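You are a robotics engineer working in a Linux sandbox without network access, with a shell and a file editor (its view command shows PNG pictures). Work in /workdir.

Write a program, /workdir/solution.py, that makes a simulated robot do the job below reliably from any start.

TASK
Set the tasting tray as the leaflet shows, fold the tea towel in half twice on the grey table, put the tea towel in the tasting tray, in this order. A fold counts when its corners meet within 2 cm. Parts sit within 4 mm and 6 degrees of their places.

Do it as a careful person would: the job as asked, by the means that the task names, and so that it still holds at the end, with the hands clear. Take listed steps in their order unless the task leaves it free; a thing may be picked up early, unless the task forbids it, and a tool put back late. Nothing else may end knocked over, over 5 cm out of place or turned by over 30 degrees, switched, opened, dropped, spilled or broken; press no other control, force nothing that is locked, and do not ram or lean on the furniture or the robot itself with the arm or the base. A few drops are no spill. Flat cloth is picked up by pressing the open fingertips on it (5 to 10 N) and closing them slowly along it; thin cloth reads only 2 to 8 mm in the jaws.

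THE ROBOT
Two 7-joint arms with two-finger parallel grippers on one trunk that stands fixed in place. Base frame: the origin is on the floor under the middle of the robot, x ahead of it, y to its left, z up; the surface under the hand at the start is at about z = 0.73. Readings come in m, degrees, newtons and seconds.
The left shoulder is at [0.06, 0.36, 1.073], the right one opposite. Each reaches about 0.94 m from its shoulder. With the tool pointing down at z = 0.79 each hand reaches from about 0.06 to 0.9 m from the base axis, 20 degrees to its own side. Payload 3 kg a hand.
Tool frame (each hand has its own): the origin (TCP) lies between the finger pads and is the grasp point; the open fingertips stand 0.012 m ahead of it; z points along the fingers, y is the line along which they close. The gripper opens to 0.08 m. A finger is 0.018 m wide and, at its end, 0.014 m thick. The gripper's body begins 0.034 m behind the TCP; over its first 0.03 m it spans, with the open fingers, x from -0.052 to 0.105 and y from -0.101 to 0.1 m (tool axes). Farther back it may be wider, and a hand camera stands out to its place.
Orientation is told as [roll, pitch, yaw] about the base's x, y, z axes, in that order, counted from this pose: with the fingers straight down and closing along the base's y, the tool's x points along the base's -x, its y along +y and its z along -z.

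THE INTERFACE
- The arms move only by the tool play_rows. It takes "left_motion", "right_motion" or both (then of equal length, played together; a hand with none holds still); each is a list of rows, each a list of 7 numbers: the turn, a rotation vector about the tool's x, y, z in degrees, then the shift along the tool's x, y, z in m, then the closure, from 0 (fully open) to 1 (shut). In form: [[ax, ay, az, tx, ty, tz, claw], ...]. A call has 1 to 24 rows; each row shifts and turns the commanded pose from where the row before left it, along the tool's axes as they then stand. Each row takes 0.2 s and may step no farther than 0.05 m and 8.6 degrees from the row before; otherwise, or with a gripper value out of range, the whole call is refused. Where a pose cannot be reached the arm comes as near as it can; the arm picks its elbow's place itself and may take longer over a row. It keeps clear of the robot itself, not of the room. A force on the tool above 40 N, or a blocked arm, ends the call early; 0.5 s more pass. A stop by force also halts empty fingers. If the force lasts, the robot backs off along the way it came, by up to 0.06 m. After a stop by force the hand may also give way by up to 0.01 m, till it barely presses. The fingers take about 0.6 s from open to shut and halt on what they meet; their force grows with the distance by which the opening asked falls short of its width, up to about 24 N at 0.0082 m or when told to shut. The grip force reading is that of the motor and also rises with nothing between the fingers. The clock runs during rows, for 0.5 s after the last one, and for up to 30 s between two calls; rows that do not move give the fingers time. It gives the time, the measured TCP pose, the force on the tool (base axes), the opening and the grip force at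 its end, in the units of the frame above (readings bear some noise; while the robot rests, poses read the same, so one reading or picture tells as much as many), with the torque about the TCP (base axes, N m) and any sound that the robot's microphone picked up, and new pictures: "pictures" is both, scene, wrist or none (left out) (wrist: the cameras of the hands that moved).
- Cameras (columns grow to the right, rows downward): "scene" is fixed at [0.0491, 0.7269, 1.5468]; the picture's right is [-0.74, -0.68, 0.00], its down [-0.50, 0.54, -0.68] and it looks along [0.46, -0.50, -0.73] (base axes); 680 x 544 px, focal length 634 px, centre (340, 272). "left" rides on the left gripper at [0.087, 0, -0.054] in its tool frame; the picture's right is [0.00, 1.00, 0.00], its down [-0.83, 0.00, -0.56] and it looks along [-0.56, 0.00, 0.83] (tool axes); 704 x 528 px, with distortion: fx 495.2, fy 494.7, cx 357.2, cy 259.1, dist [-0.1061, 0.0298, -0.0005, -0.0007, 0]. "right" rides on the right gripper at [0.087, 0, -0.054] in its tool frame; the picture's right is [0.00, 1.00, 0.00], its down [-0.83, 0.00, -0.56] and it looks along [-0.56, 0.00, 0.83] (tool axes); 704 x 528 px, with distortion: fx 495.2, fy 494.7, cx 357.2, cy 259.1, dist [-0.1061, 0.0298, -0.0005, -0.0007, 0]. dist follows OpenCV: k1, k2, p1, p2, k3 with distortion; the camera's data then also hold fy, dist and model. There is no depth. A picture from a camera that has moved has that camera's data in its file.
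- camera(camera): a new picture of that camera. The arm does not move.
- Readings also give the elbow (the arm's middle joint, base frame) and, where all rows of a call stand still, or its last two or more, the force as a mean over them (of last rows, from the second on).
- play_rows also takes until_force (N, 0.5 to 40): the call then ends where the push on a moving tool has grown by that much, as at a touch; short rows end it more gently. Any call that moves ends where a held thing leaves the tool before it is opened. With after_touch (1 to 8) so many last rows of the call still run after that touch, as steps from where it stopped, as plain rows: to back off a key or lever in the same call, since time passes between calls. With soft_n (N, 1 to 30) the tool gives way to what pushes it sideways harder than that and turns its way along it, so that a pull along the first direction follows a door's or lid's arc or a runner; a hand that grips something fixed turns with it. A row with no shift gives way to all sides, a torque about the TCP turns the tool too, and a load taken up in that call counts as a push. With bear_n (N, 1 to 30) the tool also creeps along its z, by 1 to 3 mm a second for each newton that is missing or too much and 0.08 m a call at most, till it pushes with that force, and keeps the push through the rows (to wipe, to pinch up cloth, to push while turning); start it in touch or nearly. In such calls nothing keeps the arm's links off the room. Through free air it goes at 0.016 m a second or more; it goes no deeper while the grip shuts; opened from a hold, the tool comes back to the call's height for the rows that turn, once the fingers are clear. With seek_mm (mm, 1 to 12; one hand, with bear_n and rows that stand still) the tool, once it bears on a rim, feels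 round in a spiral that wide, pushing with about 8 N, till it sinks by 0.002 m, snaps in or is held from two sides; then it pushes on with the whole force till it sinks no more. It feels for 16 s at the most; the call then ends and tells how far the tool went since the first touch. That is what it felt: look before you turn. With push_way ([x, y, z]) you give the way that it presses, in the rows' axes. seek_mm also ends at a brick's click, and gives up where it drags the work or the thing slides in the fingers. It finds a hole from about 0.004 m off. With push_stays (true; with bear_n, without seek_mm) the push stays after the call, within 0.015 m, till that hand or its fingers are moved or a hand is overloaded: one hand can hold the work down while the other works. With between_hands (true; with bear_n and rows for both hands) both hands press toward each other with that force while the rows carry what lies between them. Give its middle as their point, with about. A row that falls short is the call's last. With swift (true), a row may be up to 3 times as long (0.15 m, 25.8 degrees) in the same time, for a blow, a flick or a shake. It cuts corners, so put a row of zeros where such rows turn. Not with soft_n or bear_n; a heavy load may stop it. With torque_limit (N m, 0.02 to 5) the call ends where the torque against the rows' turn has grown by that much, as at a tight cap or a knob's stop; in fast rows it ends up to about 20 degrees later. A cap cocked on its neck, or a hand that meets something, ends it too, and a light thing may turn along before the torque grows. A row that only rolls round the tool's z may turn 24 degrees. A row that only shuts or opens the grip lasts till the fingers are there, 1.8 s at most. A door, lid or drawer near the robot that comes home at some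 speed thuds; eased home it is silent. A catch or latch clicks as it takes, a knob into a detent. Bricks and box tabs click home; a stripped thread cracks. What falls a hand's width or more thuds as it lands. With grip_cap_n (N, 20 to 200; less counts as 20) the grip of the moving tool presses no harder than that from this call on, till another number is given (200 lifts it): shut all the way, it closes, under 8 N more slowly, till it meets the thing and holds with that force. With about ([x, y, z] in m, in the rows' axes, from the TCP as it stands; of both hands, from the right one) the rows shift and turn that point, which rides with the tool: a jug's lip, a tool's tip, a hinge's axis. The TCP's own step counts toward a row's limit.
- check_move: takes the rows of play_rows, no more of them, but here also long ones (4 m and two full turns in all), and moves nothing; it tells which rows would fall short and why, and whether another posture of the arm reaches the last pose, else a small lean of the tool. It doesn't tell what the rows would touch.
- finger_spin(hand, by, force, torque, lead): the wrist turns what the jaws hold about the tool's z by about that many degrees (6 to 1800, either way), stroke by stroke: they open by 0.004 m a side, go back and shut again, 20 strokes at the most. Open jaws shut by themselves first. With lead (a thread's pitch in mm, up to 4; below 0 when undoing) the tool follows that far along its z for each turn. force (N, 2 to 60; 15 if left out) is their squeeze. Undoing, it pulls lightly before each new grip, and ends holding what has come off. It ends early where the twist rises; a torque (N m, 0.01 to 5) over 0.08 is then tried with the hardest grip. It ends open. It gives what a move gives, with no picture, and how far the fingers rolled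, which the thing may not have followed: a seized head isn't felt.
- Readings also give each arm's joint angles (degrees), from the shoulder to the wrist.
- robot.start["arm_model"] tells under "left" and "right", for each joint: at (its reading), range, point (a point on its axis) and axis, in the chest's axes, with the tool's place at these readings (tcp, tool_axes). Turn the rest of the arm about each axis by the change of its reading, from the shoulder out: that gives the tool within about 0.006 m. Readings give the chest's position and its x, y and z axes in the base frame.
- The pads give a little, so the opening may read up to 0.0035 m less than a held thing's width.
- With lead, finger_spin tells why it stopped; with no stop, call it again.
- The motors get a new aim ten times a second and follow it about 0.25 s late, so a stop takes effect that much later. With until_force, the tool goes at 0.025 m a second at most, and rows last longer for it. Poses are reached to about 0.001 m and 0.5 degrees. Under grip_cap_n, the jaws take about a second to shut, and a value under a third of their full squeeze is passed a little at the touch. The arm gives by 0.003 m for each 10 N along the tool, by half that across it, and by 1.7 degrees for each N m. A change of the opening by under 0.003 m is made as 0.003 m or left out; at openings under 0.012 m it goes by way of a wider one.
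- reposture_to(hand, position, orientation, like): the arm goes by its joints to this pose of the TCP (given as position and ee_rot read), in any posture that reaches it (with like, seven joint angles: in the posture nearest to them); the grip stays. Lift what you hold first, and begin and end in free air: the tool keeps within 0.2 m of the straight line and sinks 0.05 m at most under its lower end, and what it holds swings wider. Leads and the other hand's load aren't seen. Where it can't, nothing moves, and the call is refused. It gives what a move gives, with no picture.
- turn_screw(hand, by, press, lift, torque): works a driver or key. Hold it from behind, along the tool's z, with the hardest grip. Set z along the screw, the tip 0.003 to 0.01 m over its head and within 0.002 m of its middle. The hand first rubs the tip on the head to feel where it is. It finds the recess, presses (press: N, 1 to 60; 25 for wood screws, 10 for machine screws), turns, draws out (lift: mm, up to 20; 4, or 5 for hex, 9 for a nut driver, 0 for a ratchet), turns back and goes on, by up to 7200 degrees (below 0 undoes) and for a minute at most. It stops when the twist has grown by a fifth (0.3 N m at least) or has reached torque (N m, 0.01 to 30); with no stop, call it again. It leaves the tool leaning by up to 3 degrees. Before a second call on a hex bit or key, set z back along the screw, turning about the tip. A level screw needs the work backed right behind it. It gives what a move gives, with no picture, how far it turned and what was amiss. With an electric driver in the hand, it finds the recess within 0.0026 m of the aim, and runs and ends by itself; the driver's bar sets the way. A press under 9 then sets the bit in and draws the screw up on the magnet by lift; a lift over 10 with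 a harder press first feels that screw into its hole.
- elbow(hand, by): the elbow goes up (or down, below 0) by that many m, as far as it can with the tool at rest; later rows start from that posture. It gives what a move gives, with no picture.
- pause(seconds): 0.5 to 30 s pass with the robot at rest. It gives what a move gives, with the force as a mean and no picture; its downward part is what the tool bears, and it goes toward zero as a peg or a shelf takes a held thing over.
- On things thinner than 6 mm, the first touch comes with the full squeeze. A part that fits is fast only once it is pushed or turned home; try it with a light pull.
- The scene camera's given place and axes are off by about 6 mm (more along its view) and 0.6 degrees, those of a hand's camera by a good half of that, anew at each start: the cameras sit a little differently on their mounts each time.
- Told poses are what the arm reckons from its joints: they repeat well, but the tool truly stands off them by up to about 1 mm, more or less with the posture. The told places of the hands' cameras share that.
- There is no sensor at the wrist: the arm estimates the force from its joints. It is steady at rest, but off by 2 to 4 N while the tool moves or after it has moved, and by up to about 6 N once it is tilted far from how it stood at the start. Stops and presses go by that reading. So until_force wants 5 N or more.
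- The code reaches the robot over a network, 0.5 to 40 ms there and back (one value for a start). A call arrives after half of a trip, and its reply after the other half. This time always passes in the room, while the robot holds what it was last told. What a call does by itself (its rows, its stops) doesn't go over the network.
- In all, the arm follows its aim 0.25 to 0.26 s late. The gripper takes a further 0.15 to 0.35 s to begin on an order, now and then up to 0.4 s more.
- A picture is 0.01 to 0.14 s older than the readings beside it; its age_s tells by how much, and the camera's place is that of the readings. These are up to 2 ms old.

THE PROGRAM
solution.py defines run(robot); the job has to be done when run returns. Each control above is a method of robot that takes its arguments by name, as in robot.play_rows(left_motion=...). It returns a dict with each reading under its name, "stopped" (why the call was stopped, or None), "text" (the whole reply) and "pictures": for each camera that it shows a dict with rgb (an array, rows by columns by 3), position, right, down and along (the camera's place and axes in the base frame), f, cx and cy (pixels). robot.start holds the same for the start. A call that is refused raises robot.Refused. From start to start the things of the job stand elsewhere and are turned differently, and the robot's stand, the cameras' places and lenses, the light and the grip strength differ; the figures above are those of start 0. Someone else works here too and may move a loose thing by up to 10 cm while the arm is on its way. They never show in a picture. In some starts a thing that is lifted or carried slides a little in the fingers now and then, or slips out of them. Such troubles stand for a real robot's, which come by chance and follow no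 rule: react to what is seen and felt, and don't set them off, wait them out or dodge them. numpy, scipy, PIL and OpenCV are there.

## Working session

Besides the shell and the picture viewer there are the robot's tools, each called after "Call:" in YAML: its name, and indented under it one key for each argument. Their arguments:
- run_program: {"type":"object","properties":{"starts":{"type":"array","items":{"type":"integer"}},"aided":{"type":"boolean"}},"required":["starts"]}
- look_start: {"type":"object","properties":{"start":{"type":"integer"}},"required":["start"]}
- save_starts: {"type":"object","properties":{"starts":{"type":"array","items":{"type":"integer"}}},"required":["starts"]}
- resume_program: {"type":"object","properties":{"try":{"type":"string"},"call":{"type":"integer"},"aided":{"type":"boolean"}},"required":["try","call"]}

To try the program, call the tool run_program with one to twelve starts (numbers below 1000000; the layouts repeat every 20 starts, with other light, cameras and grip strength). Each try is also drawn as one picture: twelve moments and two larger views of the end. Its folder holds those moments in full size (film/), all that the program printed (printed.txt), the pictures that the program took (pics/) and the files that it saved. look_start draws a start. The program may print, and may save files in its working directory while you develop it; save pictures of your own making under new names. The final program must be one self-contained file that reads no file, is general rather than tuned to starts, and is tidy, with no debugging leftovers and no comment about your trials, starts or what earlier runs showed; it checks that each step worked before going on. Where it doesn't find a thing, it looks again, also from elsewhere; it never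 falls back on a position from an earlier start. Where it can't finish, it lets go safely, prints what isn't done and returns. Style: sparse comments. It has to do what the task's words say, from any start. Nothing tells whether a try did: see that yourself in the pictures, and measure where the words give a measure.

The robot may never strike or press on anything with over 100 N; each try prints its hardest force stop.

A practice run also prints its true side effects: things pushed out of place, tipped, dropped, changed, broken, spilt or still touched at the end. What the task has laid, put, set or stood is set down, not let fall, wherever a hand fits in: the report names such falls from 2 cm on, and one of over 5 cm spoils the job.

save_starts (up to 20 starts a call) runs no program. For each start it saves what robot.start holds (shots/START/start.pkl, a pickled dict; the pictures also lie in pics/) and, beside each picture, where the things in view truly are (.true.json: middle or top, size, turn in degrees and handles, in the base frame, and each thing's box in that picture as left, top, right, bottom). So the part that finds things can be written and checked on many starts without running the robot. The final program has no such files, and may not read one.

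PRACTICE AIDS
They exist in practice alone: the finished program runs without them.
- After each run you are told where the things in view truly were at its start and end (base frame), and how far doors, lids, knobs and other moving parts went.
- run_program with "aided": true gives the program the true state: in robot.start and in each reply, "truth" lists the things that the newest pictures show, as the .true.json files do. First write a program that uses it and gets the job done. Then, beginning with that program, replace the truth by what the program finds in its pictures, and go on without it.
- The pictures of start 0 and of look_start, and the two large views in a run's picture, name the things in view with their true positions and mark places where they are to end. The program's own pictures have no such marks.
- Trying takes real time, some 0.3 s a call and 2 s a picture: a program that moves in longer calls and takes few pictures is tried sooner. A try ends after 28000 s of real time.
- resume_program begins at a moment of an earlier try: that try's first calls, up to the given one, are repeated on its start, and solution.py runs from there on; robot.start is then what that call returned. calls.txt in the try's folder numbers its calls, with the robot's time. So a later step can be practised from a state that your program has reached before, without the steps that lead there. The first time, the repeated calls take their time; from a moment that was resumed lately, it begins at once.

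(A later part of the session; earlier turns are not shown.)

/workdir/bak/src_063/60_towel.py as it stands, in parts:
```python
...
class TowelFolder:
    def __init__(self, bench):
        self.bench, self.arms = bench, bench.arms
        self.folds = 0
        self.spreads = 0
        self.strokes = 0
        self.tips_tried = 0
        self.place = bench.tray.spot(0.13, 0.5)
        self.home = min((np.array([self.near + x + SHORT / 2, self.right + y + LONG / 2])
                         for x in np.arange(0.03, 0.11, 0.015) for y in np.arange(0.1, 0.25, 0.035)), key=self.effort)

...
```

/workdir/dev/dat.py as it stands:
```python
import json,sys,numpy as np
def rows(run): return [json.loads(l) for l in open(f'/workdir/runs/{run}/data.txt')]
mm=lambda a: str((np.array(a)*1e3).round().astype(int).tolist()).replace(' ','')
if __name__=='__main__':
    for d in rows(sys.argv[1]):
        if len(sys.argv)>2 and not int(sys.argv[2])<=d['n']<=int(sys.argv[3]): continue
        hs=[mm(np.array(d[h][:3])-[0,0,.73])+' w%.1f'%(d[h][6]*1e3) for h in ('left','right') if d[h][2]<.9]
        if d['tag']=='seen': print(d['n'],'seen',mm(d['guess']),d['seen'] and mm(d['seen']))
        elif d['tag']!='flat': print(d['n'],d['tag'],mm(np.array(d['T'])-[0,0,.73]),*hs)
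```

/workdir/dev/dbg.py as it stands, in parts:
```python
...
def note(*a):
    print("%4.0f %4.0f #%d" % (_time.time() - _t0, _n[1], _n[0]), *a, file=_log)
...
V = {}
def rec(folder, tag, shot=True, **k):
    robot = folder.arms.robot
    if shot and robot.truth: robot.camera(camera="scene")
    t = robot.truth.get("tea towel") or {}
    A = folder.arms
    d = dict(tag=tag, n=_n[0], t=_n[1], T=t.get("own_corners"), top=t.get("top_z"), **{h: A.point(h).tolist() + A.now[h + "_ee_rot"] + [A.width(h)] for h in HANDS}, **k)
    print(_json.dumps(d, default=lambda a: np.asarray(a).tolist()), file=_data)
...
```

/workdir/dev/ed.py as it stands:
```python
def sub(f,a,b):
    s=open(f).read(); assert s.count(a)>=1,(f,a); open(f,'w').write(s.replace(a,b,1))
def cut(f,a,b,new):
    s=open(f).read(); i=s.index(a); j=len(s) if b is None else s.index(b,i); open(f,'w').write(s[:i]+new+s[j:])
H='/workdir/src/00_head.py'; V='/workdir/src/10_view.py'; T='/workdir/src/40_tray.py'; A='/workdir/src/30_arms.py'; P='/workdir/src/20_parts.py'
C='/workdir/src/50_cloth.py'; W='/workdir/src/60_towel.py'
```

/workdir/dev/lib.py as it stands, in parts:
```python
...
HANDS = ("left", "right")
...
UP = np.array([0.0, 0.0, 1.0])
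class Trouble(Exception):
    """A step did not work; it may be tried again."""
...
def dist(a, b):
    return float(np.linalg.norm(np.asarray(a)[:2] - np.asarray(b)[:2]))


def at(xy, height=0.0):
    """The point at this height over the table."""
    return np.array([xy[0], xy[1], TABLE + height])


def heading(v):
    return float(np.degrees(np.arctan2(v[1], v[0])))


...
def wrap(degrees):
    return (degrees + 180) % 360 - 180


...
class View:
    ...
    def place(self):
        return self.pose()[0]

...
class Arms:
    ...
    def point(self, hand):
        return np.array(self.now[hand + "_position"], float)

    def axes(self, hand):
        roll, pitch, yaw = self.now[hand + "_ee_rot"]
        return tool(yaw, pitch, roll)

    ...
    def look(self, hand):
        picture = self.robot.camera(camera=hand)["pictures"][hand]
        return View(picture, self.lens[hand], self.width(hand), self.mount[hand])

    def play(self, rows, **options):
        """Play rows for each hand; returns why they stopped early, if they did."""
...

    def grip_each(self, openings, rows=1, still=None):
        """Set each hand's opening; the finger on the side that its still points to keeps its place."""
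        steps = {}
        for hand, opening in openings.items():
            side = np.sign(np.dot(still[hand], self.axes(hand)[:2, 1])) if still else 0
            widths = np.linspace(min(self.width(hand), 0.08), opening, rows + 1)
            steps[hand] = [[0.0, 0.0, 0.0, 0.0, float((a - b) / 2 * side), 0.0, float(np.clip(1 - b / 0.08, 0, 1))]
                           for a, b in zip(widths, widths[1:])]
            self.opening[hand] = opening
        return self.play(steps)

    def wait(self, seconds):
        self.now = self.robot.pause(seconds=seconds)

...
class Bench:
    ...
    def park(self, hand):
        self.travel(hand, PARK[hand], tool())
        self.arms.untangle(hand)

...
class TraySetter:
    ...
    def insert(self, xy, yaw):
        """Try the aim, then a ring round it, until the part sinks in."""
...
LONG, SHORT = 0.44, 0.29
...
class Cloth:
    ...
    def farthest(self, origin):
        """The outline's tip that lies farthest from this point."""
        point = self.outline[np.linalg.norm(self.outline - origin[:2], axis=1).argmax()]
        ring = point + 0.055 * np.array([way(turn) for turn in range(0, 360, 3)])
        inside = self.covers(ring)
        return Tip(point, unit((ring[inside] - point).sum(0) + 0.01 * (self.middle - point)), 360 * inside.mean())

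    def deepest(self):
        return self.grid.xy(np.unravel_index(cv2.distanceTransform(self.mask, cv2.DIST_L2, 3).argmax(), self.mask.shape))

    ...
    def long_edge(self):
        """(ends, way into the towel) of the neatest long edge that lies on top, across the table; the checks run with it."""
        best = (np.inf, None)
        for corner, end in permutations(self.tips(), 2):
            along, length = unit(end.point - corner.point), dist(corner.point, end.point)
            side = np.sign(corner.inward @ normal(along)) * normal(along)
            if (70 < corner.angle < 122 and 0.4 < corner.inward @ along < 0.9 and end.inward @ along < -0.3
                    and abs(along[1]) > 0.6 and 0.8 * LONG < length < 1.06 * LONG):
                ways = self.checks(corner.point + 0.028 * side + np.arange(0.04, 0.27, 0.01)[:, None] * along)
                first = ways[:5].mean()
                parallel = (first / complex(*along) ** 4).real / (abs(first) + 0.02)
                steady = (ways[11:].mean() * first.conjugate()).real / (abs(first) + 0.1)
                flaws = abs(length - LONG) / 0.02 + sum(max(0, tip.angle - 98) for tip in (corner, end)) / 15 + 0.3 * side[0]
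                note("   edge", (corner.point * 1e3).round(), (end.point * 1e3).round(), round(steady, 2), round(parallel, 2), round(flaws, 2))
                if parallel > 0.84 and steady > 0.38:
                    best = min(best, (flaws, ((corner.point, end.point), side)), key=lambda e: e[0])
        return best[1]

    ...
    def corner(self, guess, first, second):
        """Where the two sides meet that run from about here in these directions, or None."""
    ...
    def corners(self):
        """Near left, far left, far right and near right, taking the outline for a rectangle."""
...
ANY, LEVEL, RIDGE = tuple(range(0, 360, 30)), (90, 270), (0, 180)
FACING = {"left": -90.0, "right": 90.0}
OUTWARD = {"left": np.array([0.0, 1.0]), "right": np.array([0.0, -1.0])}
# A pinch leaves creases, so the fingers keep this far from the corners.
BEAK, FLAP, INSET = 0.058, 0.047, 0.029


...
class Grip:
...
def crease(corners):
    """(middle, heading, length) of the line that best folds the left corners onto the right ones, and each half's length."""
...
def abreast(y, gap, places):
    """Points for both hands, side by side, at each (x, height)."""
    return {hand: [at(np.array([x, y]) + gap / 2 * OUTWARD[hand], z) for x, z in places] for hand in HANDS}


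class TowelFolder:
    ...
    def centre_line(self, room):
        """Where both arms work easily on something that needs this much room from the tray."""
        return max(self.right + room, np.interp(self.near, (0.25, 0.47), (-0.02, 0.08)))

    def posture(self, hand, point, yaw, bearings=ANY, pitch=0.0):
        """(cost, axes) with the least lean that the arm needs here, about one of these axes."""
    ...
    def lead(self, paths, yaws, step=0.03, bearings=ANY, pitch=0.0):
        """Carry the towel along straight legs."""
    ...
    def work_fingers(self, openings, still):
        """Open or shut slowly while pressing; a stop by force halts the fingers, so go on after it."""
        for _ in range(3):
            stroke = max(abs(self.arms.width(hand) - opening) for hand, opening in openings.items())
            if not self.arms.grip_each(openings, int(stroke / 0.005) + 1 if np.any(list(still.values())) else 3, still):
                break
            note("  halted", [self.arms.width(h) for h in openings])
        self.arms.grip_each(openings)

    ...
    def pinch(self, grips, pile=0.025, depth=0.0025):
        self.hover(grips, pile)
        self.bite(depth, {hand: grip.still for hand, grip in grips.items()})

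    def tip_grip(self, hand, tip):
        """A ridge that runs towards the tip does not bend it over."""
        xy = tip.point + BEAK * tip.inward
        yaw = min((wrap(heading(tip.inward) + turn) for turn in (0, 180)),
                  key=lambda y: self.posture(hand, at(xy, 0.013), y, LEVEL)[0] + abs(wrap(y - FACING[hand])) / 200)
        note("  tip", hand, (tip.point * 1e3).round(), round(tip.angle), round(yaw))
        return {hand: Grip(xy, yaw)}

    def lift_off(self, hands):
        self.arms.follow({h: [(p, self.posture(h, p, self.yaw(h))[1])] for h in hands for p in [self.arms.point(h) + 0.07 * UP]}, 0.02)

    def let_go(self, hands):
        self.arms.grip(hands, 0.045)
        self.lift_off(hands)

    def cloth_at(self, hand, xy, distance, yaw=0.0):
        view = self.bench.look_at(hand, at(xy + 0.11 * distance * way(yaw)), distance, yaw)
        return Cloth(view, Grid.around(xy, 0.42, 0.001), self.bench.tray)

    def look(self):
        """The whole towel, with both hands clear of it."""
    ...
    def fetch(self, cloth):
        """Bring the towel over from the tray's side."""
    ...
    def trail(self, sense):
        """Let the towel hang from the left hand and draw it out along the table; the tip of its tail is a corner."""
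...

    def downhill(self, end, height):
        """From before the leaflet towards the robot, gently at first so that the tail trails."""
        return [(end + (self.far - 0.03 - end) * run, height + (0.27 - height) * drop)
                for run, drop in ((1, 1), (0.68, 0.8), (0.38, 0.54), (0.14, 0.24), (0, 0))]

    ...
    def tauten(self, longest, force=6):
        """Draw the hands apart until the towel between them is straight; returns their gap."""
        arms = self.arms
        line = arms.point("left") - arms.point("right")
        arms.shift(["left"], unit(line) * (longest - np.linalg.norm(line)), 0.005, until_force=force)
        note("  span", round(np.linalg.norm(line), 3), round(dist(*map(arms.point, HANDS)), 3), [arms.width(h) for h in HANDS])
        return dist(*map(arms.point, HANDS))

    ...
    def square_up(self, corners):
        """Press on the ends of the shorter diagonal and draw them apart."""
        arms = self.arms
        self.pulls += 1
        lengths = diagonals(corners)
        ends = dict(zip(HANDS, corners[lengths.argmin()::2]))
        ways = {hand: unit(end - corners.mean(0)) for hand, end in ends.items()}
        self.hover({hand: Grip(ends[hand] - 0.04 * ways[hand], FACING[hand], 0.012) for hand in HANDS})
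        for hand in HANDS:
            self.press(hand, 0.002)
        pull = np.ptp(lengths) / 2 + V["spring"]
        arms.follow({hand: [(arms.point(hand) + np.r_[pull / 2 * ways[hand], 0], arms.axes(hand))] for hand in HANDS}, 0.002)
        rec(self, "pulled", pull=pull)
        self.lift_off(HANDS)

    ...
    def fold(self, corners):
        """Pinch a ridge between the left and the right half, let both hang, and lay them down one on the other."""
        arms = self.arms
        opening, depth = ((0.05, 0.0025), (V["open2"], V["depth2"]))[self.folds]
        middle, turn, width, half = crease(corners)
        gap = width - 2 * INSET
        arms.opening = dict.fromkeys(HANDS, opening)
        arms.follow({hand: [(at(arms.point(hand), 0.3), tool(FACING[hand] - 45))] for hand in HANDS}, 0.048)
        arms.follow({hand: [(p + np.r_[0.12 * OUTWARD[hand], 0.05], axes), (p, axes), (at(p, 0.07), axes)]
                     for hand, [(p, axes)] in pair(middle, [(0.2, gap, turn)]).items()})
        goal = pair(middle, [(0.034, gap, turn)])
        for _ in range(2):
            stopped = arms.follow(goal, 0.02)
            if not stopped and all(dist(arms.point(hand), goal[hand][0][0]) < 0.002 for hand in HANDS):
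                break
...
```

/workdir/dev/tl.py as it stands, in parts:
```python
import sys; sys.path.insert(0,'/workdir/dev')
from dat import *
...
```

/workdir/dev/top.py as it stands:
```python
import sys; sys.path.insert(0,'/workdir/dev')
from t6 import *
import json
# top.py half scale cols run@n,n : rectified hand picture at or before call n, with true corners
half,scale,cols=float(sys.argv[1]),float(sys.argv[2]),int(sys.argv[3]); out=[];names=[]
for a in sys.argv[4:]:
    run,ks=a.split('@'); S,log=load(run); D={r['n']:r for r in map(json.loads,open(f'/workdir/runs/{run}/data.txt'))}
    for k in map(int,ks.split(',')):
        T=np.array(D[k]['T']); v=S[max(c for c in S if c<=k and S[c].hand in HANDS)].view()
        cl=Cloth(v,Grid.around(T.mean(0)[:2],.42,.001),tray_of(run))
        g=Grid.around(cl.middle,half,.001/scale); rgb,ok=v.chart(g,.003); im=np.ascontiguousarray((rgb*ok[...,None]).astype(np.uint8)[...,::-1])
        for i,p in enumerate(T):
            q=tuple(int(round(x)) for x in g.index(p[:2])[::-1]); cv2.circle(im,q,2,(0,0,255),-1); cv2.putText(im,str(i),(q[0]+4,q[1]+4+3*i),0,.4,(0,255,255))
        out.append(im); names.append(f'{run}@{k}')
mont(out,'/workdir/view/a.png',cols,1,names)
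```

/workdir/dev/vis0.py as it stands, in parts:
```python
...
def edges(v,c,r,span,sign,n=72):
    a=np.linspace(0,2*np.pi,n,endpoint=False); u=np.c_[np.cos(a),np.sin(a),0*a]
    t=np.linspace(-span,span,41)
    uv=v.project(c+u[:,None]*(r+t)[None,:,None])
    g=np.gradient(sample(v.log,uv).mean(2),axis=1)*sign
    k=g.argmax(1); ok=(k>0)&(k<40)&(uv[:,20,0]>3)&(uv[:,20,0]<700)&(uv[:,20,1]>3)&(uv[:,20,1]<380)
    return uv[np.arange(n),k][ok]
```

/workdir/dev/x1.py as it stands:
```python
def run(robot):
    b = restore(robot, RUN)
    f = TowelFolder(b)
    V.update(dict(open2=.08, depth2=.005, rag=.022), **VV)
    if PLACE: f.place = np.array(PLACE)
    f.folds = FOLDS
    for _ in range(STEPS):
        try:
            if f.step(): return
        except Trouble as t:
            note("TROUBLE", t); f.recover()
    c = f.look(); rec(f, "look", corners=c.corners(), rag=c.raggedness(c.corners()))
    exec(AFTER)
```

```bash
cd /workdir && sed -n '/def tip_grip/,/def spread/p' bak/src_043/60_towel.py; ls runs | grep -E "^0(43|64)"; for r in runs/043_*; do echo $r; python3 dev/dat.py $(basename $r) | head -14; done
```

```text
043_start11
043_start13
043_start16
043_start17
043_start3
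043_start9
064_start11
064_start13
064_start16
064_start17
064_start3
064_start9
runs/043_start11
188 look [[313,163,1],[407,144,1],[556,292,1],[484,206,25]]
250 look [[228,434,7],[509,448,14],[487,10,11],[261,90,28]]
280 look [[229,485,1],[473,360,12],[238,0,10],[473,159,1]]
301 look [[542,474,13],[248,470,1],[246,51,8],[533,41,1]]
320 look [[507,494,13],[241,472,1],[247,42,1],[535,63,1]]
329 look [[507,494,13],[241,472,1],[247,42,1],[535,63,1]]
393 look [[285,-3,1],[362,137,1],[222,485,18],[467,381,20]]
414 look [[317,51,3],[421,71,1],[499,459,1],[246,482,14]]
423 look [[317,51,3],[421,71,1],[499,459,1],[246,482,14]]
432 look [[317,51,3],[421,71,1],[499,459,1],[246,482,14]]
runs/043_start13
187 look [[422,97,1],[505,45,1],[700,125,1],[571,22,5]]
219 look [[419,359,11],[580,207,11],[395,-142,10],[651,-11,1]]
240 look [[357,307,2],[635,327,12],[703,-101,4],[421,-128,15]]
248 look [[363,303,1],[637,325,12],[704,-107,4],[423,-127,15]]
256 look [[368,302,1],[641,323,11],[707,-108,4],[425,-127,15]]
264 look [[370,302,1],[643,323,11],[708,-108,4],[427,-126,15]]
272 look [[370,302,1],[643,323,11],[708,-108,4],[427,-126,15]]
280 look [[370,302,1],[643,323,11],[708,-108,4],[427,-126,15]]
288 look [[370,302,1],[643,323,11],[708,-108,4],[427,-126,15]]
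298 look [[370,301,2],[643,323,11],[709,-109,4],[427,-127,15]]
319 look [[409,318,1],[672,301,15],[666,-139,4],[386,-117,14]]
330 held [[420,316,21],[658,297,15],[645,-142,4],[396,-115,33]] [420,304,34] w3.0 [397,-109,32] w3.0
332 sight [[584,306,67],[658,295,16],[648,-142,4],[575,-129,80]] [584,294,79] w3.0 [575,-123,79] w3.0
333 seen [679,306] [666,296]
runs/043_start16
193 look [[523,188,18],[612,166,1],[805,265,1],[673,159,25]]
224 look [[499,360,1],[606,251,1],[530,-89,4],[757,79,2]]
256 look [[591,317,5],[744,237,9],[519,-80,1],[747,71,3]]
277 look [[546,314,2],[726,255,9],[517,-105,1],[745,57,3]]
298 look [[534,323,2],[710,273,9],[518,-110,8],[740,71,3]]
319 look [[526,261,18],[722,323,10],[808,-49,3],[521,-65,14]]
350 look [[518,314,36],[707,245,8],[516,-108,1],[742,70,1]]
414 look [[730,-14,14],[496,-53,4],[478,300,18],[556,359,18]]
435 look [[737,-37,13],[495,-63,3],[489,316,3],[610,371,19]]
runs/043_start17
291 look [[522,78,1],[619,44,1],[758,236,1],[691,115,43]]
320 look [[441,359,2],[589,226,1],[461,-131,5],[688,38,1]]
340 look [[431,288,31],[645,295,1],[742,-88,10],[457,-99,15]]
360 look [[413,307,18],[682,320,1],[731,-106,8],[443,-96,19]]
380 look [[415,321,1],[680,322,1],[731,-102,7],[444,-102,20]]
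413 look [[434,332,8],[603,157,10],[378,-146,2],[626,-32,1]]
443 look [[469,331,20],[615,195,7],[425,-87,17],[406,-72,20]]
505 look [[624,-46,5],[490,-75,9],[583,313,1],[460,358,8]]
526 look [[592,-11,6],[454,-65,17],[465,313,13],[585,224,1]]
runs/043_start3
192 look [[465,270,2],[576,240,1],[716,368,2],[685,277,36]]
255 look [[389,281,37],[637,269,2],[456,-121,13],[476,-54,37]]
276 look [[397,353,20],[658,279,3],[535,-138,12],[530,-51,4]]
296 look [[411,347,22],[658,270,4],[542,-149,13],[507,-77,4]]
316 look [[419,349,17],[668,268,4],[550,-149,13],[508,-74,4]]
348 look [[391,434,5],[623,270,5],[399,-75,20],[595,80,5]]
370 look [[663,354,1],[377,321,7],[393,-104,1],[673,-92,5]]
381 held [[645,350,1],[391,307,50],[413,-102,20],[646,-96,5]] [395,312,34] w2.0 [414,-92,32] w3.3
383 sight [[645,349,1],[567,329,95],[577,-94,67],[646,-96,5]] [570,334,79] w2.0 [578,-85,79] w3.3
384 seen [664,354] [645,352]
385 seen [673,-92] [648,-99]
387 flipped [[639,346,5],[591,329,39],[597,-99,10],[647,-96,5]] [595,334,23] w2.0 [597,-90,22] w3.3
393 look [[661,340,1],[578,330,11],[608,-91,3],[647,-96,5]]
runs/043_start9
182 look [[349,224,1],[447,190,1],[590,345,1],[565,367,1]]
245 look [[411,249,2],[270,467,11],[273,83,1],[317,77,15]]
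275 look [[492,249,8],[310,392,8],[499,48,8],[263,-39,7]]
296 look [[516,342,8],[322,479,11],[518,135,7],[285,11,24]]
316 look [[530,500,8],[340,402,9],[299,38,1],[569,76,1]]
348 look [[298,24,15],[515,176,11],[278,504,4],[483,357,25]]
368 look [[585,21,1],[297,43,9],[304,457,18],[545,444,23]]
386 look [[585,36,1],[298,42,9],[275,461,13],[510,452,23]]
406 look [[579,13,1],[324,50,1],[298,454,17],[550,436,25]]
437 look [[309,-13,13],[513,123,20],[349,511,1],[377,281,23]]
```

```bash
cd /workdir && grep -n "def " bak/src_043/60_towel.py; sed -n '/def corner_grip/,/def spread/p;/def trail/,/def spread/p' bak/src_043/60_towel.py | head -120; ls runs/043_start13/ runs/043_start13/film | head -40
```

```text
8:def sides(corners):
14:    def __init__(self, bench):
26:    def near(self):
31:    def far(self):
36:    def right(self):
40:    def lane(self):
43:    def posture(self, hand, point, yaw, level=False):
61:    def effort(self, middle):
68:    def yaw(self, hand):
71:    def holding(self, hand):
74:    def lead(self, paths, yaws, step=0.03):
86:    def carry(self, poses, step):
93:    def press(self, hand, depth):
101:    def pinch(self, grips, opening=0.05, pile=0.012, depth=0.0022, rows=3, dip=(0.0, 0.0)):
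121:    def pinch_tip(self, hand, tip):
130:    def let_go(self, hands, onward=None):
139:    def cloth_at(self, hand, xy, distance, yaw=0.0):
143:    def look(self):
160:    def fetch(self, cloth):
168:    def trail(self):
186:    def draw(self, span):
201:    def open_out(self, cloth):
221:    def spread(self, edge):
229:    def stroke(self, start, end, depth):
245:    def flip(self, targets, yaws, onward, top, layers):
286:    def fold_along(self, corners):
300:    def fold_across(self, corners):
311:    def put_in_tray(self, corners):
334:    def begin_folding(self, cloth, corners):
351:    def is_rectangle(self, cloth, corners, width, length, slack, ragged):
356:    def step(self):
377:    def recover(self):
396:    def run(self):
    def trail(self):
        """Let the towel hang from the left hand and draw it out along the table; the tip of its tail is a corner."""
        start = np.array([self.lane, self.right + 0.07])
        end = start + [0, 0.66]
        self.lead({"left": [at(self.arms.point("left"), 0.3), at(start + [0, 0.15], 0.58), at(start, 0.58)]}, FACING, 0.045)
        self.arms.wait(1.0)
        rec(self, "hang")
        arc = ((0.16, 0.52), (0.36, 0.43), (0.5, 0.31), (0.6, 0.17), (0.66, 0.04))
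        self.lead({"left": [at(start + [0, run], height) for run, height in arc]}, FACING, V["trail"])
        self.place = start + [0, 0.42]
        for along in (0.2, 0.36):
            cloth = self.cloth_at("right", start + [0, along], 0.48, 20)
            tail = cloth.farthest(end)
            note("  tail", (tail.point * 1e3).round(), round(dist(tail.point, end), 3), spy(self))
            if cloth.area > 0.004 and tail.point[1] < start[1] + along + 0.12:
                return tail
        raise Trouble("the towel's tail was not seen")

    def draw(self, span):
        """Hang the towel between the hands, pull it straight and lay it down, drawing it towards the robot."""
        arms = self.arms
        self.lead({h: [arms.point(h) + 0.08 * UP] for h in HANDS}, {h: self.yaw(h) for h in HANDS})
        self.lead({h: [at(np.array([self.lane, self.home[1]]) + span / 2 * OUTWARD[h], 0.35)] for h in HANDS}, FACING)
        arms.shift(["left"], np.array([0, 0.56 - span, 0]), 0.005, until_force=6)
        span, self.strokes = dist(arms.point("left"), arms.point("right")), 0
        note("  span", round(span, 3), [arms.width(h) for h in HANDS])
        span -= 0.008 + 0.3 * max(0.0, span - LONG)
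        middle = max(self.home[1], self.right + 0.115 + span / 2)
        legs = ((self.far - 0.025, 0.3), (max(self.far - 0.34, self.near + 0.06), 0.02))
        self.lead({h: [at(np.array([x, middle]) + span / 2 * OUTWARD[h], z) for x, z in legs] for h in HANDS}, FACING)
        self.let_go(list(HANDS), np.array([-1.0, 0.0]))
        self.place = np.array([self.near + 0.17, middle])

    def open_out(self, cloth):
        """Take two opposite corners and lay the towel down as two triangles."""
        if self.posture("left", at(cloth.deepest(), 0.013), -90, True)[0] > 4:
            return self.fetch(cloth)
        if self.folds:
            self.pinch({"left": (cloth.deepest(), -45.0)}, 0.035, 0.04)
        else:
            self.pinch_tip("left", cloth.farthest(cloth.middle + [0.03, 0]))
        self.folds = self.spreads = 0
        for tries_left in (2, 1, 0):
            tail = self.trail()
            length = dist(tail.point, self.arms.point("left"))
            if length > (0.42 if tries_left else 0.33):
                self.pinch_tip("right", tail)
                return self.draw(length - 0.04)
            self.bench.park("right")
            self.let_go(["left"])
            if tries_left:
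                self.pinch_tip("left", tail)

    def spread(self, edge):
runs/043_start13/:
calls.txt
data.txt
film
film.png
lens.pkl
log.txt
pics
printed.txt
solution.py
state.pkl
trace.txt

runs/043_start13/film:
00_0s.png
01_53s.png
02_88s.png
03_141s.png
04_225s.png
05_303s.png
06_479s.png
07_533s.png
08_600s.png
09_698s.png
10_777s.png
11_856s.png
```

```bash
cd /workdir && python3 dev/top.py .19 1.3 3 043_start11@188 043_start13@187 043_start16@193 043_start17@291 043_start3@192 043_start9@182
```

```text
(no output)
```

View /workdir/view/a.png

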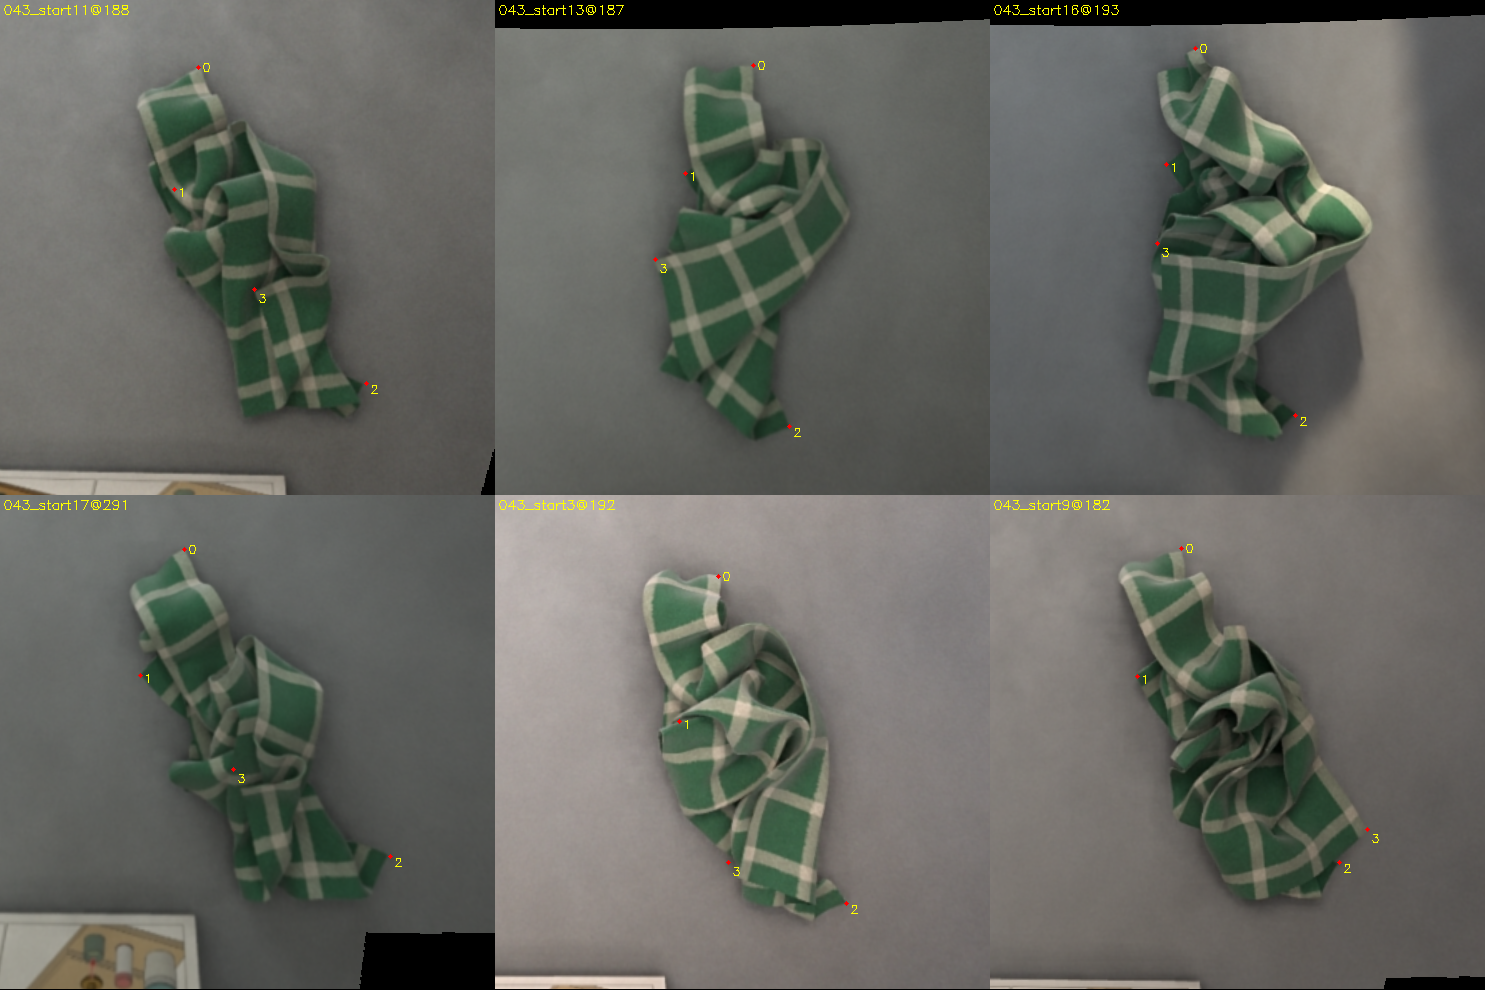

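```bash
cd /workdir && sed -n '101,138p' bak/src_043/60_towel.py; python3 dev/dat.py 070_start13 | head -12; grep -E "tip|tail|span|pinched|TROUBLE" runs/043_start{13,16,17,3,9,11}/log.txt | cut -c1-150 | awk -F: '{c[$1]++; if(c[$1]<=8) print}'
```

```text
    def pinch(self, grips, opening=0.05, pile=0.012, depth=0.0022, rows=3, dip=(0.0, 0.0)):
        """Pinch up the cloth with each hand at its (xy, yaw); pile is how high it may lie there."""
        arms = self.arms
        for hand, (xy, yaw) in grips.items():
            arms.opening[hand] = opening
            axes = self.posture(hand, at(xy, 0.013), yaw, True)[1]
            axes = Rotation.from_rotvec([*normal(dip), 0], degrees=True).as_matrix() @ axes
            self.bench.travel(hand, at(xy, pile + 0.05), axes, step=0.048)
            arms.move(hand, at(xy, pile + 0.018), axes, 0.02)
        for hand in grips:
            self.press(hand, depth)
        for _ in range(3):
            if not arms.grip(list(grips), 0.0, rows):
                break
            note("  halted", [arms.width(h) for h in grips])
        arms.shift(list(grips), 0.02 * UP, 0.005)
        note("  pinched", [arms.width(h) for h in grips])
        if not all(map(self.holding, grips)):
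            raise Trouble("the towel is not in the fingers")

    def pinch_tip(self, hand, tip):
        self.tips_tried += 1
        xy = tip.point + 0.02 * tip.inward
        turns = (0, 180) if tip.angle < 65 and self.tips_tried % 5 else (45, 135, -45, -135)
        yaw = min((wrap(heading(tip.inward) + turn) for turn in turns),
                  key=lambda y: self.posture(hand, at(xy, 0.013), y, True)[0] + abs(y - FACING[hand] / 2) / 200)
        note("  tip", hand, (tip.point * 1e3).round(), round(tip.angle), round(yaw))
        self.pinch({hand: (xy, yaw)}, pile=0.035)

    def let_go(self, hands, onward=None):
        """Open; with onward, the fingers first stroke that way, which unrolls the held edge."""
        arms = self.arms
        arms.grip(hands, 0.04 if onward is None else 0.02)
        if onward is not None:
            arms.shift(hands, np.r_[0.04 * onward, 0.002], 0.01)
        arms.follow({h: [(p, self.posture(h, p, self.yaw(h))[1])]
                     for h in hands for p in [arms.point(h) + 0.07 * UP]}, 0.02)

4 look [[419,359,11],[580,207,11],[395,-142,10],[651,-11,1]]
16 edge [[410,354,29],[580,207,11],[423,-153,6],[628,-24,4]] [419,339,34] w1.9 [618,-13,32] w3.0
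20 hung [[535,265,335],[535,220,56],[544,-199,79],[544,-180,316]]
26 laid [[665,253,13],[391,227,1],[420,-207,2],[677,-186,1]] [665,237,19] w1.9 [664,-173,18] w3.0
36 look [[678,255,8],[391,227,1],[420,-207,1],[709,-185,1]]
52 look [[693,256,4],[399,231,1],[419,-205,1],[708,-186,1]]
62 pulled [[692,255,4],[395,241,1],[419,-203,1],[714,-191,1]] [421,209,14] w11.8 [690,-160,15] w12.2
66 look [[692,254,4],[398,238,1],[419,-204,2],[712,-191,1]]
77 held [[706,217,5],[412,218,1],[407,-172,1],[701,-177,1]] [676,29,35] w2.2 [437,19,33] w2.2
80 hung [[557,186,64],[559,-105,53],[560,-124,60],[559,165,52]]
84 laid [[424,193,5],[409,-101,1],[419,-120,1],[410,176,4]] [613,153,23] w2.2 [612,-86,22] w2.2
90 look [[433,196,5],[411,-99,1],[419,-120,1],[411,176,5]]
runs/043_start13/log.txt: 203  222 #187   tip left [422.  55.] 102 -13
runs/043_start13/log.txt: 223  238 #193   pinched [0.003]
runs/043_start13/log.txt: 264  257 #201   tail [ 497. -109.] 0.43 T[[539,337,16],[543,181,1],[494,-112,4],[541,23,4]] o0.34 S451/451
runs/043_start13/log.txt: 264  257 #201   tip right [ 497. -109.] 104 10
runs/043_start13/log.txt: 286  272 #207   pinched [0.0026]
runs/043_start13/log.txt: 305  282 #210   span 0.486 [0.003, 0.0022]
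runs/043_start13/log.txt: 356  326 #229   pinched [0.0033, 0.0026]
runs/043_start13/log.txt: 367  333 #232   span 0.433 [0.0033, 0.0026]
runs/043_start16/log.txt: 199  215 #193   tip left [524. 187.] 99 -40
runs/043_start16/log.txt: 214  226 #199   pinched [0.0038]
runs/043_start16/log.txt: 255  246 #207   tail [664.  -0.] 0.421 T[[608,444,38],[607,296,1],[663,-1,1],[606,189,1]] o0.34 S450/448
runs/043_start16/log.txt: 255  246 #207   tip right [664.  -0.] 87 35
runs/043_start16/log.txt: 275  258 #213   pinched [0.0026]
runs/043_start16/log.txt: 290  265 #216   span 0.446 [0.0037, 0.0026]
runs/043_start16/log.txt: 313  281 #224   tip left [500. 359.] 92 -2
runs/043_start16/log.txt: 329  294 #230   pinched [0.0019]
runs/043_start17/log.txt:  67   69 #39 TROUBLE the right hand did not arrive (stopped in row 4 (right hand): the held thing left the tool; the command
runs/043_start17/log.txt: 131  136 #109 TROUBLE the cup has turned in the fingers {'name': 'tasting cup', 'centre': [0.501, -0.396, 0.78], 'size': [0.
runs/043_start17/log.txt: 317  337 #291   tip left [524.  74.] 98 -52
runs/043_start17/log.txt: 341  354 #297   pinched [0.0032]
runs/043_start17/log.txt: 379  372 #304   tail [ 518. -110.] 0.438 T[[548,340,13],[532,249,1],[515,-110,1],[539,14,1]] o0.47 S451/451
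runs/043_start17/log.txt: 379  372 #304   tip right [ 518. -110.] 93 19
runs/043_start17/log.txt: 396  383 #310   pinched [0.0025]
runs/043_start17/log.txt: 413  392 #313   span 0.495 [0.0029, 0.0025]
runs/043_start3/log.txt: 104  103 #80 TROUBLE the cup lid has moved {'name': 'cup lid', 'centre': [0.675, 0.119, 0.743], 'size': [0.059, 0.059, 0.026]
runs/043_start3/log.txt: 213  230 #192   tip left [460. 229.] 107 -20
runs/043_start3/log.txt: 229  243 #198   pinched [0.0046]
runs/043_start3/log.txt: 271  263 #206   tail [473.  51.] 0.422 T[[503,503,36],[534,379,1],[492,62,7],[543,237,1]] o0.33 S442/441
runs/043_start3/log.txt: 280  269 #209   tip left [473.  51.] 102 -69
runs/043_start3/log.txt: 295  284 #215   pinched [0.0036]
runs/043_start3/log.txt: 328  302 #222   tail [513.  51.] 0.42 T[[508,45,6],[507,203,2],[521,467,39],[468,394,2]] o0.34 S423/422
runs/043_start3/log.txt: 335  308 #225   tip left [513.  51.] 78 -51
runs/043_start9/log.txt: 193  207 #182   tip left [362. 184.] 101 -84
runs/043_start9/log.txt: 208  220 #188   pinched [0.0042]
runs/043_start9/log.txt: 249  239 #196   tail [422. 100.] 0.381 T[[490,473,20],[483,371,1],[420,98,1],[506,261,1]] o0.40 S382/381
runs/043_start9/log.txt: 259  245 #199   tip left [422. 100.] 92 -83
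runs/043_start9/log.txt: 271  258 #205   pinched [0.0025]
runs/043_start9/log.txt: 305  276 #212   tail [538. 130.] 0.343 T[[488,140,1],[528,142,26],[507,457,26],[453,317,1]] o0.32 S319/318
runs/043_start9/log.txt: 315  283 #215   tip left [538. 130.] 155 -36
runs/043_start9/log.txt: 329  295 #221   pinched [0.0028]
runs/043_start11/log.txt: 202  208 #188   tip left [315. 161.] 102 -59
runs/043_start11/log.txt: 220  220 #194   pinched [0.0051]
runs/043_start11/log.txt: 260  238 #201   tail [455.  70.] 0.403 T[[449,494,25],[408,410,1],[440,74,25],[435,201,1]] o0.27 S420/420
runs/043_start11/log.txt: 270  245 #204   tip left [455.  70.] 67 -61
runs/043_start11/log.txt: 283  258 #210   pinched [0.0037]
runs/043_start11/log.txt: 318  276 #217   tail [441.  71.] 0.402 T[[441,69,1],[523,194,12],[454,470,48],[384,285,14]] o0.31 S404/401
runs/043_start11/log.txt: 327  282 #220   tip left [441.  71.] 98 -47
runs/043_start11/log.txt: 346  299 #226   pinched [0.0024]
```

```bash
cd /workdir && cat > /tmp/e.py <<'EOF'
import sys; sys.path.insert(0,'/workdir/dev')
from ed import *
cut(A,'    def grip_each(','    def wait(','''    def grip_each(self, openings, rows=1, still=None):
        """Set each hand's opening; the finger on the side that its still points to keeps its place."""
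        steps = {}
        for hand, opening in openings.items():
            side = np.sign(np.dot(still[hand], self.axes(hand)[:2, 1])) if still else 0
            widths = np.linspace(min(self.width(hand), 0.08), opening, rows + 1)
            # Rows with a shift, however slight, do not wait for the fingers, which then move evenly.
            steps[hand] = [[0.0, 0.0, 0.0, 0.0, float((a - b) / 2 * side), 5e-5 * (-1) ** k * (rows > 1), float(np.clip(1 - b / 0.08, 0, 1))]
                           for k, (a, b) in enumerate(zip(widths, widths[1:]))]
            self.opening[hand] = opening
        return self.play(steps)

''')
sub(W,'''            if not self.arms.grip_each(openings, int(stroke / 0.005) + 1 if np.any(list(still.values())) else 3, still):''',
'''            if not self.arms.grip_each(openings, max(1, int(stroke / 0.0037)), still):''')
sub(W,'''# A pinch leaves creases, so the fingers keep this far from the corners.
BEAK, FLAP, INSET = 0.058, 0.047, 0.029
''','')
sub(W,'''        opening, depth = ((0.05, 0.0025), (V["open2"], V["depth2"]))[self.folds]
        middle, turn, width, half = crease(corners)
        gap = width - 2 * INSET
''','''        opening, depth, inset = ((0.045, 0.004, 0.007), (V["open2"], V["depth2"], V["inset2"]))[self.folds]
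        middle, turn, width, half = crease(corners)
        gap = width - 2 * inset
''')
cut(W,'    def tip_grip(','    def lift_off(','''    def tip_grip(self, hand, tip):
        """Across a narrow tip, else along one of its edges."""
        self.tips_tried += 1
        xy = tip.point + 0.02 * tip.inward
        turns = (0, 180) if tip.angle < 65 and self.tips_tried % 3 else (45, 135, -45, -135)
        yaw = min((wrap(heading(tip.inward) + turn) for turn in turns),
                  key=lambda y: self.posture(hand, at(xy, 0.013), y, LEVEL)[0] + abs(y - FACING[hand] / 2) / 200)
        note("  tip", hand, (tip.point * 1e3).round(), round(tip.angle), round(yaw))
        return {hand: Grip(xy, yaw)}

''')
cut(W,'    def trail(','    def downhill(','''    def trail(self, height):
        """Let the towel hang from the left hand and draw it over the table's edge; the tip of its tail is then a corner."""
        start = np.array([self.near, max(self.right + 0.14, -0.12)])
        held = self.arms.point("left")
        self.lead({"left": [at(held, 0.25), at((held[:2] + start) / 2, 0.48), at(start - [0.05, 0], 0.48), at(start - [0.05, 0], height)]}, FACING, 0.04)
        self.arms.wait(0.5)
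        rec(self, "hang")
        path = ((0.12, 0.05, height), (0.24, 0.15, height - 0.02), (0.27, 0.31, 0.2), (0.27, 0.44, 0.06))
        self.lead({"left": [at(start + [x, y], z) for x, y, z in path]}, FACING, 0.03)
        self.place = start + [0.2, 0.26]
        return self.arms.point("left")

    def open_out(self, cloth):
        """Get hold of two opposite corners and lay the towel down as two triangles."""
        arms = self.arms
        if self.posture("left", at(cloth.deepest(), 0.013), -90, LEVEL)[0] > 4:
            return self.fetch(cloth)
        tip = cloth.farthest(cloth.middle + [0.05, 0])
        first = cloth.deepest() if self.folds else tip.point + 0.06 * tip.inward
        self.pinch({"left": Grip(first, min(heading(tip.inward), wrap(heading(tip.inward) + 180), key=lambda y: abs(y + 45)))}, 0.04)
        self.folds = self.spreads = 0
        end = self.trail(0.22 if cloth.area > 0.045 else 0.28)
        for least in (0.39, 0.37, 0.3):
            self.let_go(["left"])
            tail = self.look().farthest(end)
            rec(self, "tail", tail=tail.point, length=dist(tail.point, end), angle=tail.angle)
            self.pinch(self.tip_grip("left", tail), 0.035)
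            end = self.trail(0.33)
            tail = self.cloth_at("right", self.place - [0.04, 0.1], 0.46, 20).farthest(end)
            rec(self, "tail", tail=tail.point, length=dist(tail.point, end), angle=tail.angle)
            if dist(tail.point, end) > least:
                break
            self.bench.park("right")
        else:
            raise Trouble("the towel does not hang out")
        self.pinch(self.tip_grip("right", tail), 0.035)
        gap = dist(*map(arms.point, HANDS))
        y, end = self.centre_line(0.37), np.clip(0.36, self.near + 0.05, self.far - 0.29)
        self.lead({hand: [arms.point(hand) + 0.08 * UP] for hand in HANDS}, {hand: self.yaw(hand) for hand in HANDS})
        self.lead(abreast(y - 0.03, gap, [(self.lane, 0.35)]), FACING)
        gap = self.tauten(0.56)
        rec(self, "diagonal", gap=gap)
        gap -= 0.008 + 0.3 * max(0.0, gap - LONG)
        self.lead(abreast(y, gap, [(self.far - 0.03, 0.32)] + self.downhill(end, 0.025)), FACING)
        self.let_go(HANDS)
        self.place = np.array([end + 0.12, y])

''')
sub(W,'        self.spreads = 0\n        self.pulls','        self.tips_tried = 0\n        self.spreads = 0\n        self.pulls')
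sub(C,'and abs(along[1]) > 0.6 and','and side[0] < -0.6 and')
sub(C,' / 15 + 0.3 * side[0]',' / 15')
sub(C,'that lies on top, across the table; the checks run with it.','that lies on top, on the far side; the checks run with it.')
sub(W,'pull = np.ptp(lengths) / 2 + V["spring"]','pull = np.ptp(lengths) / 2 + 0.008')
EOF
python3 /tmp/e.py && sed -i 's/V.update(dict(open2=.08, depth2=.005, rag=.022), \*\*VV)/V.update(dict(open2=.045, depth2=.005, inset2=.007, rag=.022), **VV)/' dev/x1.py && ./rs 012_start13 5 'PLACE=(.555,.03); VV=dict(); _i=TowelFolder.__init__
def _j(s,b): _i(s,b); s.crimped=True
TowelFolder.__init__=_j' && echo ok
```

```text
ok
```

Call:
resume_program:
  try: "070_start13"
  call: 285
  aided: true

```text
start 13: the program ran to its end; ended at 821 s after 212 calls; force stops 1, the hardest at 40 N; side effects: none; picture: runs/077_start13/film.png
truly, at the start (base frame, m): tasting cup middle [0.458, -0.245, 0.763], turned -105.0 degrees; infuser basket middle [0.634, -0.314, 0.757], turned -176.0 degrees; cup lid middle [0.48, -0.127, 0.743], turned 46.0 degrees; sand timer middle [0.566, -0.193, 0.772], turned -79.0 degrees; leaf caddy middle [0.663, -0.226, 0.753], turned -167.0 degrees; caddy lid middle [0.694, -0.091, 0.742], turned 133.0 degrees; tea towel middle [0.547, 0.088, 0.75], its own corners [[0.422, 0.097, 0.731], [0.505, 0.045, 0.731], [0.7, 0.125, 0.731], [0.571, 0.022, 0.735]], 19% lying open; grey table top [0.68, -0.135, 0.73], turned -90.0 degrees; tasting tray top [0.643, -0.465, 0.736], turned -90.0 degrees; tasting tray middle [0.595, -0.465, 0.744], turned -90.0 degrees
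truly, at the end (base frame, m): tasting cup middle [0.458, -0.399, 0.769], turned -105.0 degrees; infuser basket middle [0.458, -0.399, 0.787], turned -175.0 degrees; cup lid middle [0.458, -0.4, 0.821], turned 46.0 degrees; sand timer middle [0.458, -0.474, 0.778], turned -159.0 degrees; leaf caddy middle [0.457, -0.537, 0.759], turned 142.0 degrees; caddy lid middle [0.457, -0.537, 0.787], turned -158.0 degrees; tea towel middle [0.483, 0.026, 0.734], its own corners [[0.488, -0.159, 0.732], [0.551, -0.218, 0.731], [0.642, 0.212, 0.731], [0.402, 0.21, 0.749]], 70% lying open; grey table top [0.68, -0.135, 0.73], turned -90.0 degrees; tasting tray top [0.643, -0.465, 0.736], turned -90.0 degrees; tasting tray middle [0.595, -0.465, 0.744], turned -90.0 degrees
```

```bash
cd /workdir && ./see 077_start13 10 5
```

```text
   3  411 #4 LOOK 0 area 0.1317 True [299. 449. 294. 441.] [535. 535.] rag 5 T[[692,254,4],[398,238,1],[419,-204,2],[712,-191,1]] o1.00 S533/533
  24  431 #12   halted [0.0048, 0.0033]
  29  434 #15   pinched [0.0022, 0.0022]
  69  458 #29 LOOK 1 area 0.0665 True [225. 300. 222. 297.] [373. 372.] rag 5 T[[403,174,6],[410,-120,2],[410,-120,1],[409,175,3]] o0.51 S295/295
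  90  477 #37   halted [0.0078, 0.0056]
  98  482 #40   pinched [0.0, 0.0022]
  98  482 #40 TROUBLE the towel is not in the fingers
 155  516 #61 LOOK 1 area 0.0103 True [ 58.  98. 145. 106.] [127. 146.] rag 28 T[[432,-453,17],[497,-484,18],[392,-290,1],[442,-246,1]] o0.23 S245/244
 199  533 #68   pinched [0.0044]
 253  556 #80   tip left [531.  13.] 60 -98
 261  567 #85   halted [0.0218]
 270  571 #88   pinched [0.0022]
 306  587 #96   tip right [413.  -8.] 99 78
 331  602 #103   pinched [0.0026]
 349  611 #106   span 0.378 0.486 [0.0022, 0.0026]
 374  631 #115 LOOK 0 area 0.0598 True [ 40. 424. 210. 481.] [423. 499.] rag 22 T[[437,68,2],[426,280,38],[555,-108,4],[426,-210,14]] o0.45 S491/490
 392  646 #122   pinched [0.0037]
 435  667 #135   tip left [393. -32.] 87 -69
 456  682 #142   pinched [0.0026]
 490  697 #150   tip right [363.  -7.] 120 80
 492  699 #151 TROUBLE the right hand did not arrive (None)
 500  712 #157 LOOK 0 area 0.0685 True [ 77. 389. 190. 446.] [421. 448.] rag 52 T[[451,4,27],[341,3,-9],[567,133,4],[598,341,1]] o0.52 S425/425
 520  730 #164   pinched [0.0022]
 557  753 #177   tip left [403. -54.] 96 -68
 571  767 #184   pinched [0.0026]
 601  783 #192   tip right [487. -57.] 144 20
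 618  795 #197   halted [0.0089]
 622  798 #200   pinched [0.003]
 634  805 #203   span 0.383 0.405 [0.0026, 0.003]
4 look [[692,254,4],[398,238,1],[419,-204,2],[712,-191,1]]
16 held [[694,235,4],[400,220,1],[414,-183,2],[707,-176,1]] [698,32,34] w2.2 [417,20,34] w2.2
19 hung [[548,174,49],[559,-117,53],[560,-119,50],[551,171,49]]
23 laid [[402,174,6],[409,-120,2],[410,-121,1],[408,175,3]] [611,173,22] w2.2 [612,-109,23] w2.2
29 look [[403,174,6],[410,-120,2],[410,-120,1],[409,175,3]]
61 look [[432,-453,17],[497,-484,18],[392,-290,1],[442,-246,1]]
72 hang [[345,-68,13],[300,-166,-73],[351,-77,158],[344,-126,239]]
80 tail [[624,119,1],[529,12,7],[702,309,1],[689,360,1]]
91 hang [[319,-97,98],[313,-140,330],[290,-125,-68],[321,-51,-146]]
96 tail [[581,165,16],[631,300,59],[535,-10,2],[411,-8,7]] [633,321,61] w2.2
107 diagonal [[545,104,333],[533,279,352],[625,-18,188],[534,-198,344]]
115 look [[437,68,2],[426,280,38],[555,-108,4],[426,-210,14]]
126 hang [[306,-138,65],[343,-105,231],[319,-138,-154],[267,-175,-228]]
135 tail [[624,232,1],[679,373,8],[448,20,6],[394,-35,7]]
145 hang [[252,-144,-89],[357,-34,-171],[322,-159,96],[314,-137,321]]
150 tail [[444,3,17],[341,3,-9],[568,134,2],[635,303,50]] [636,319,58] w2.6
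157 look [[451,4,27],[341,3,-9],[567,133,4],[598,341,1]]
168 hang [[314,-73,-15],[305,-70,187],[325,-75,-174],[401,-127,-246]]
177 tail [[559,160,2],[627,366,3],[407,48,1],[401,-56,4]]
187 hang [[255,-204,-78],[393,-91,1],[348,-103,85],[315,-131,320]]
192 tail [[579,-72,1],[521,-6,1],[599,116,2],[636,307,49]] [636,318,59] w2.6
204 diagonal [[601,-166,311],[551,-234,199],[560,186,102],[534,207,340]]
212 look [[488,-159,2],[551,-218,1],[642,212,1],[402,210,19]]
```

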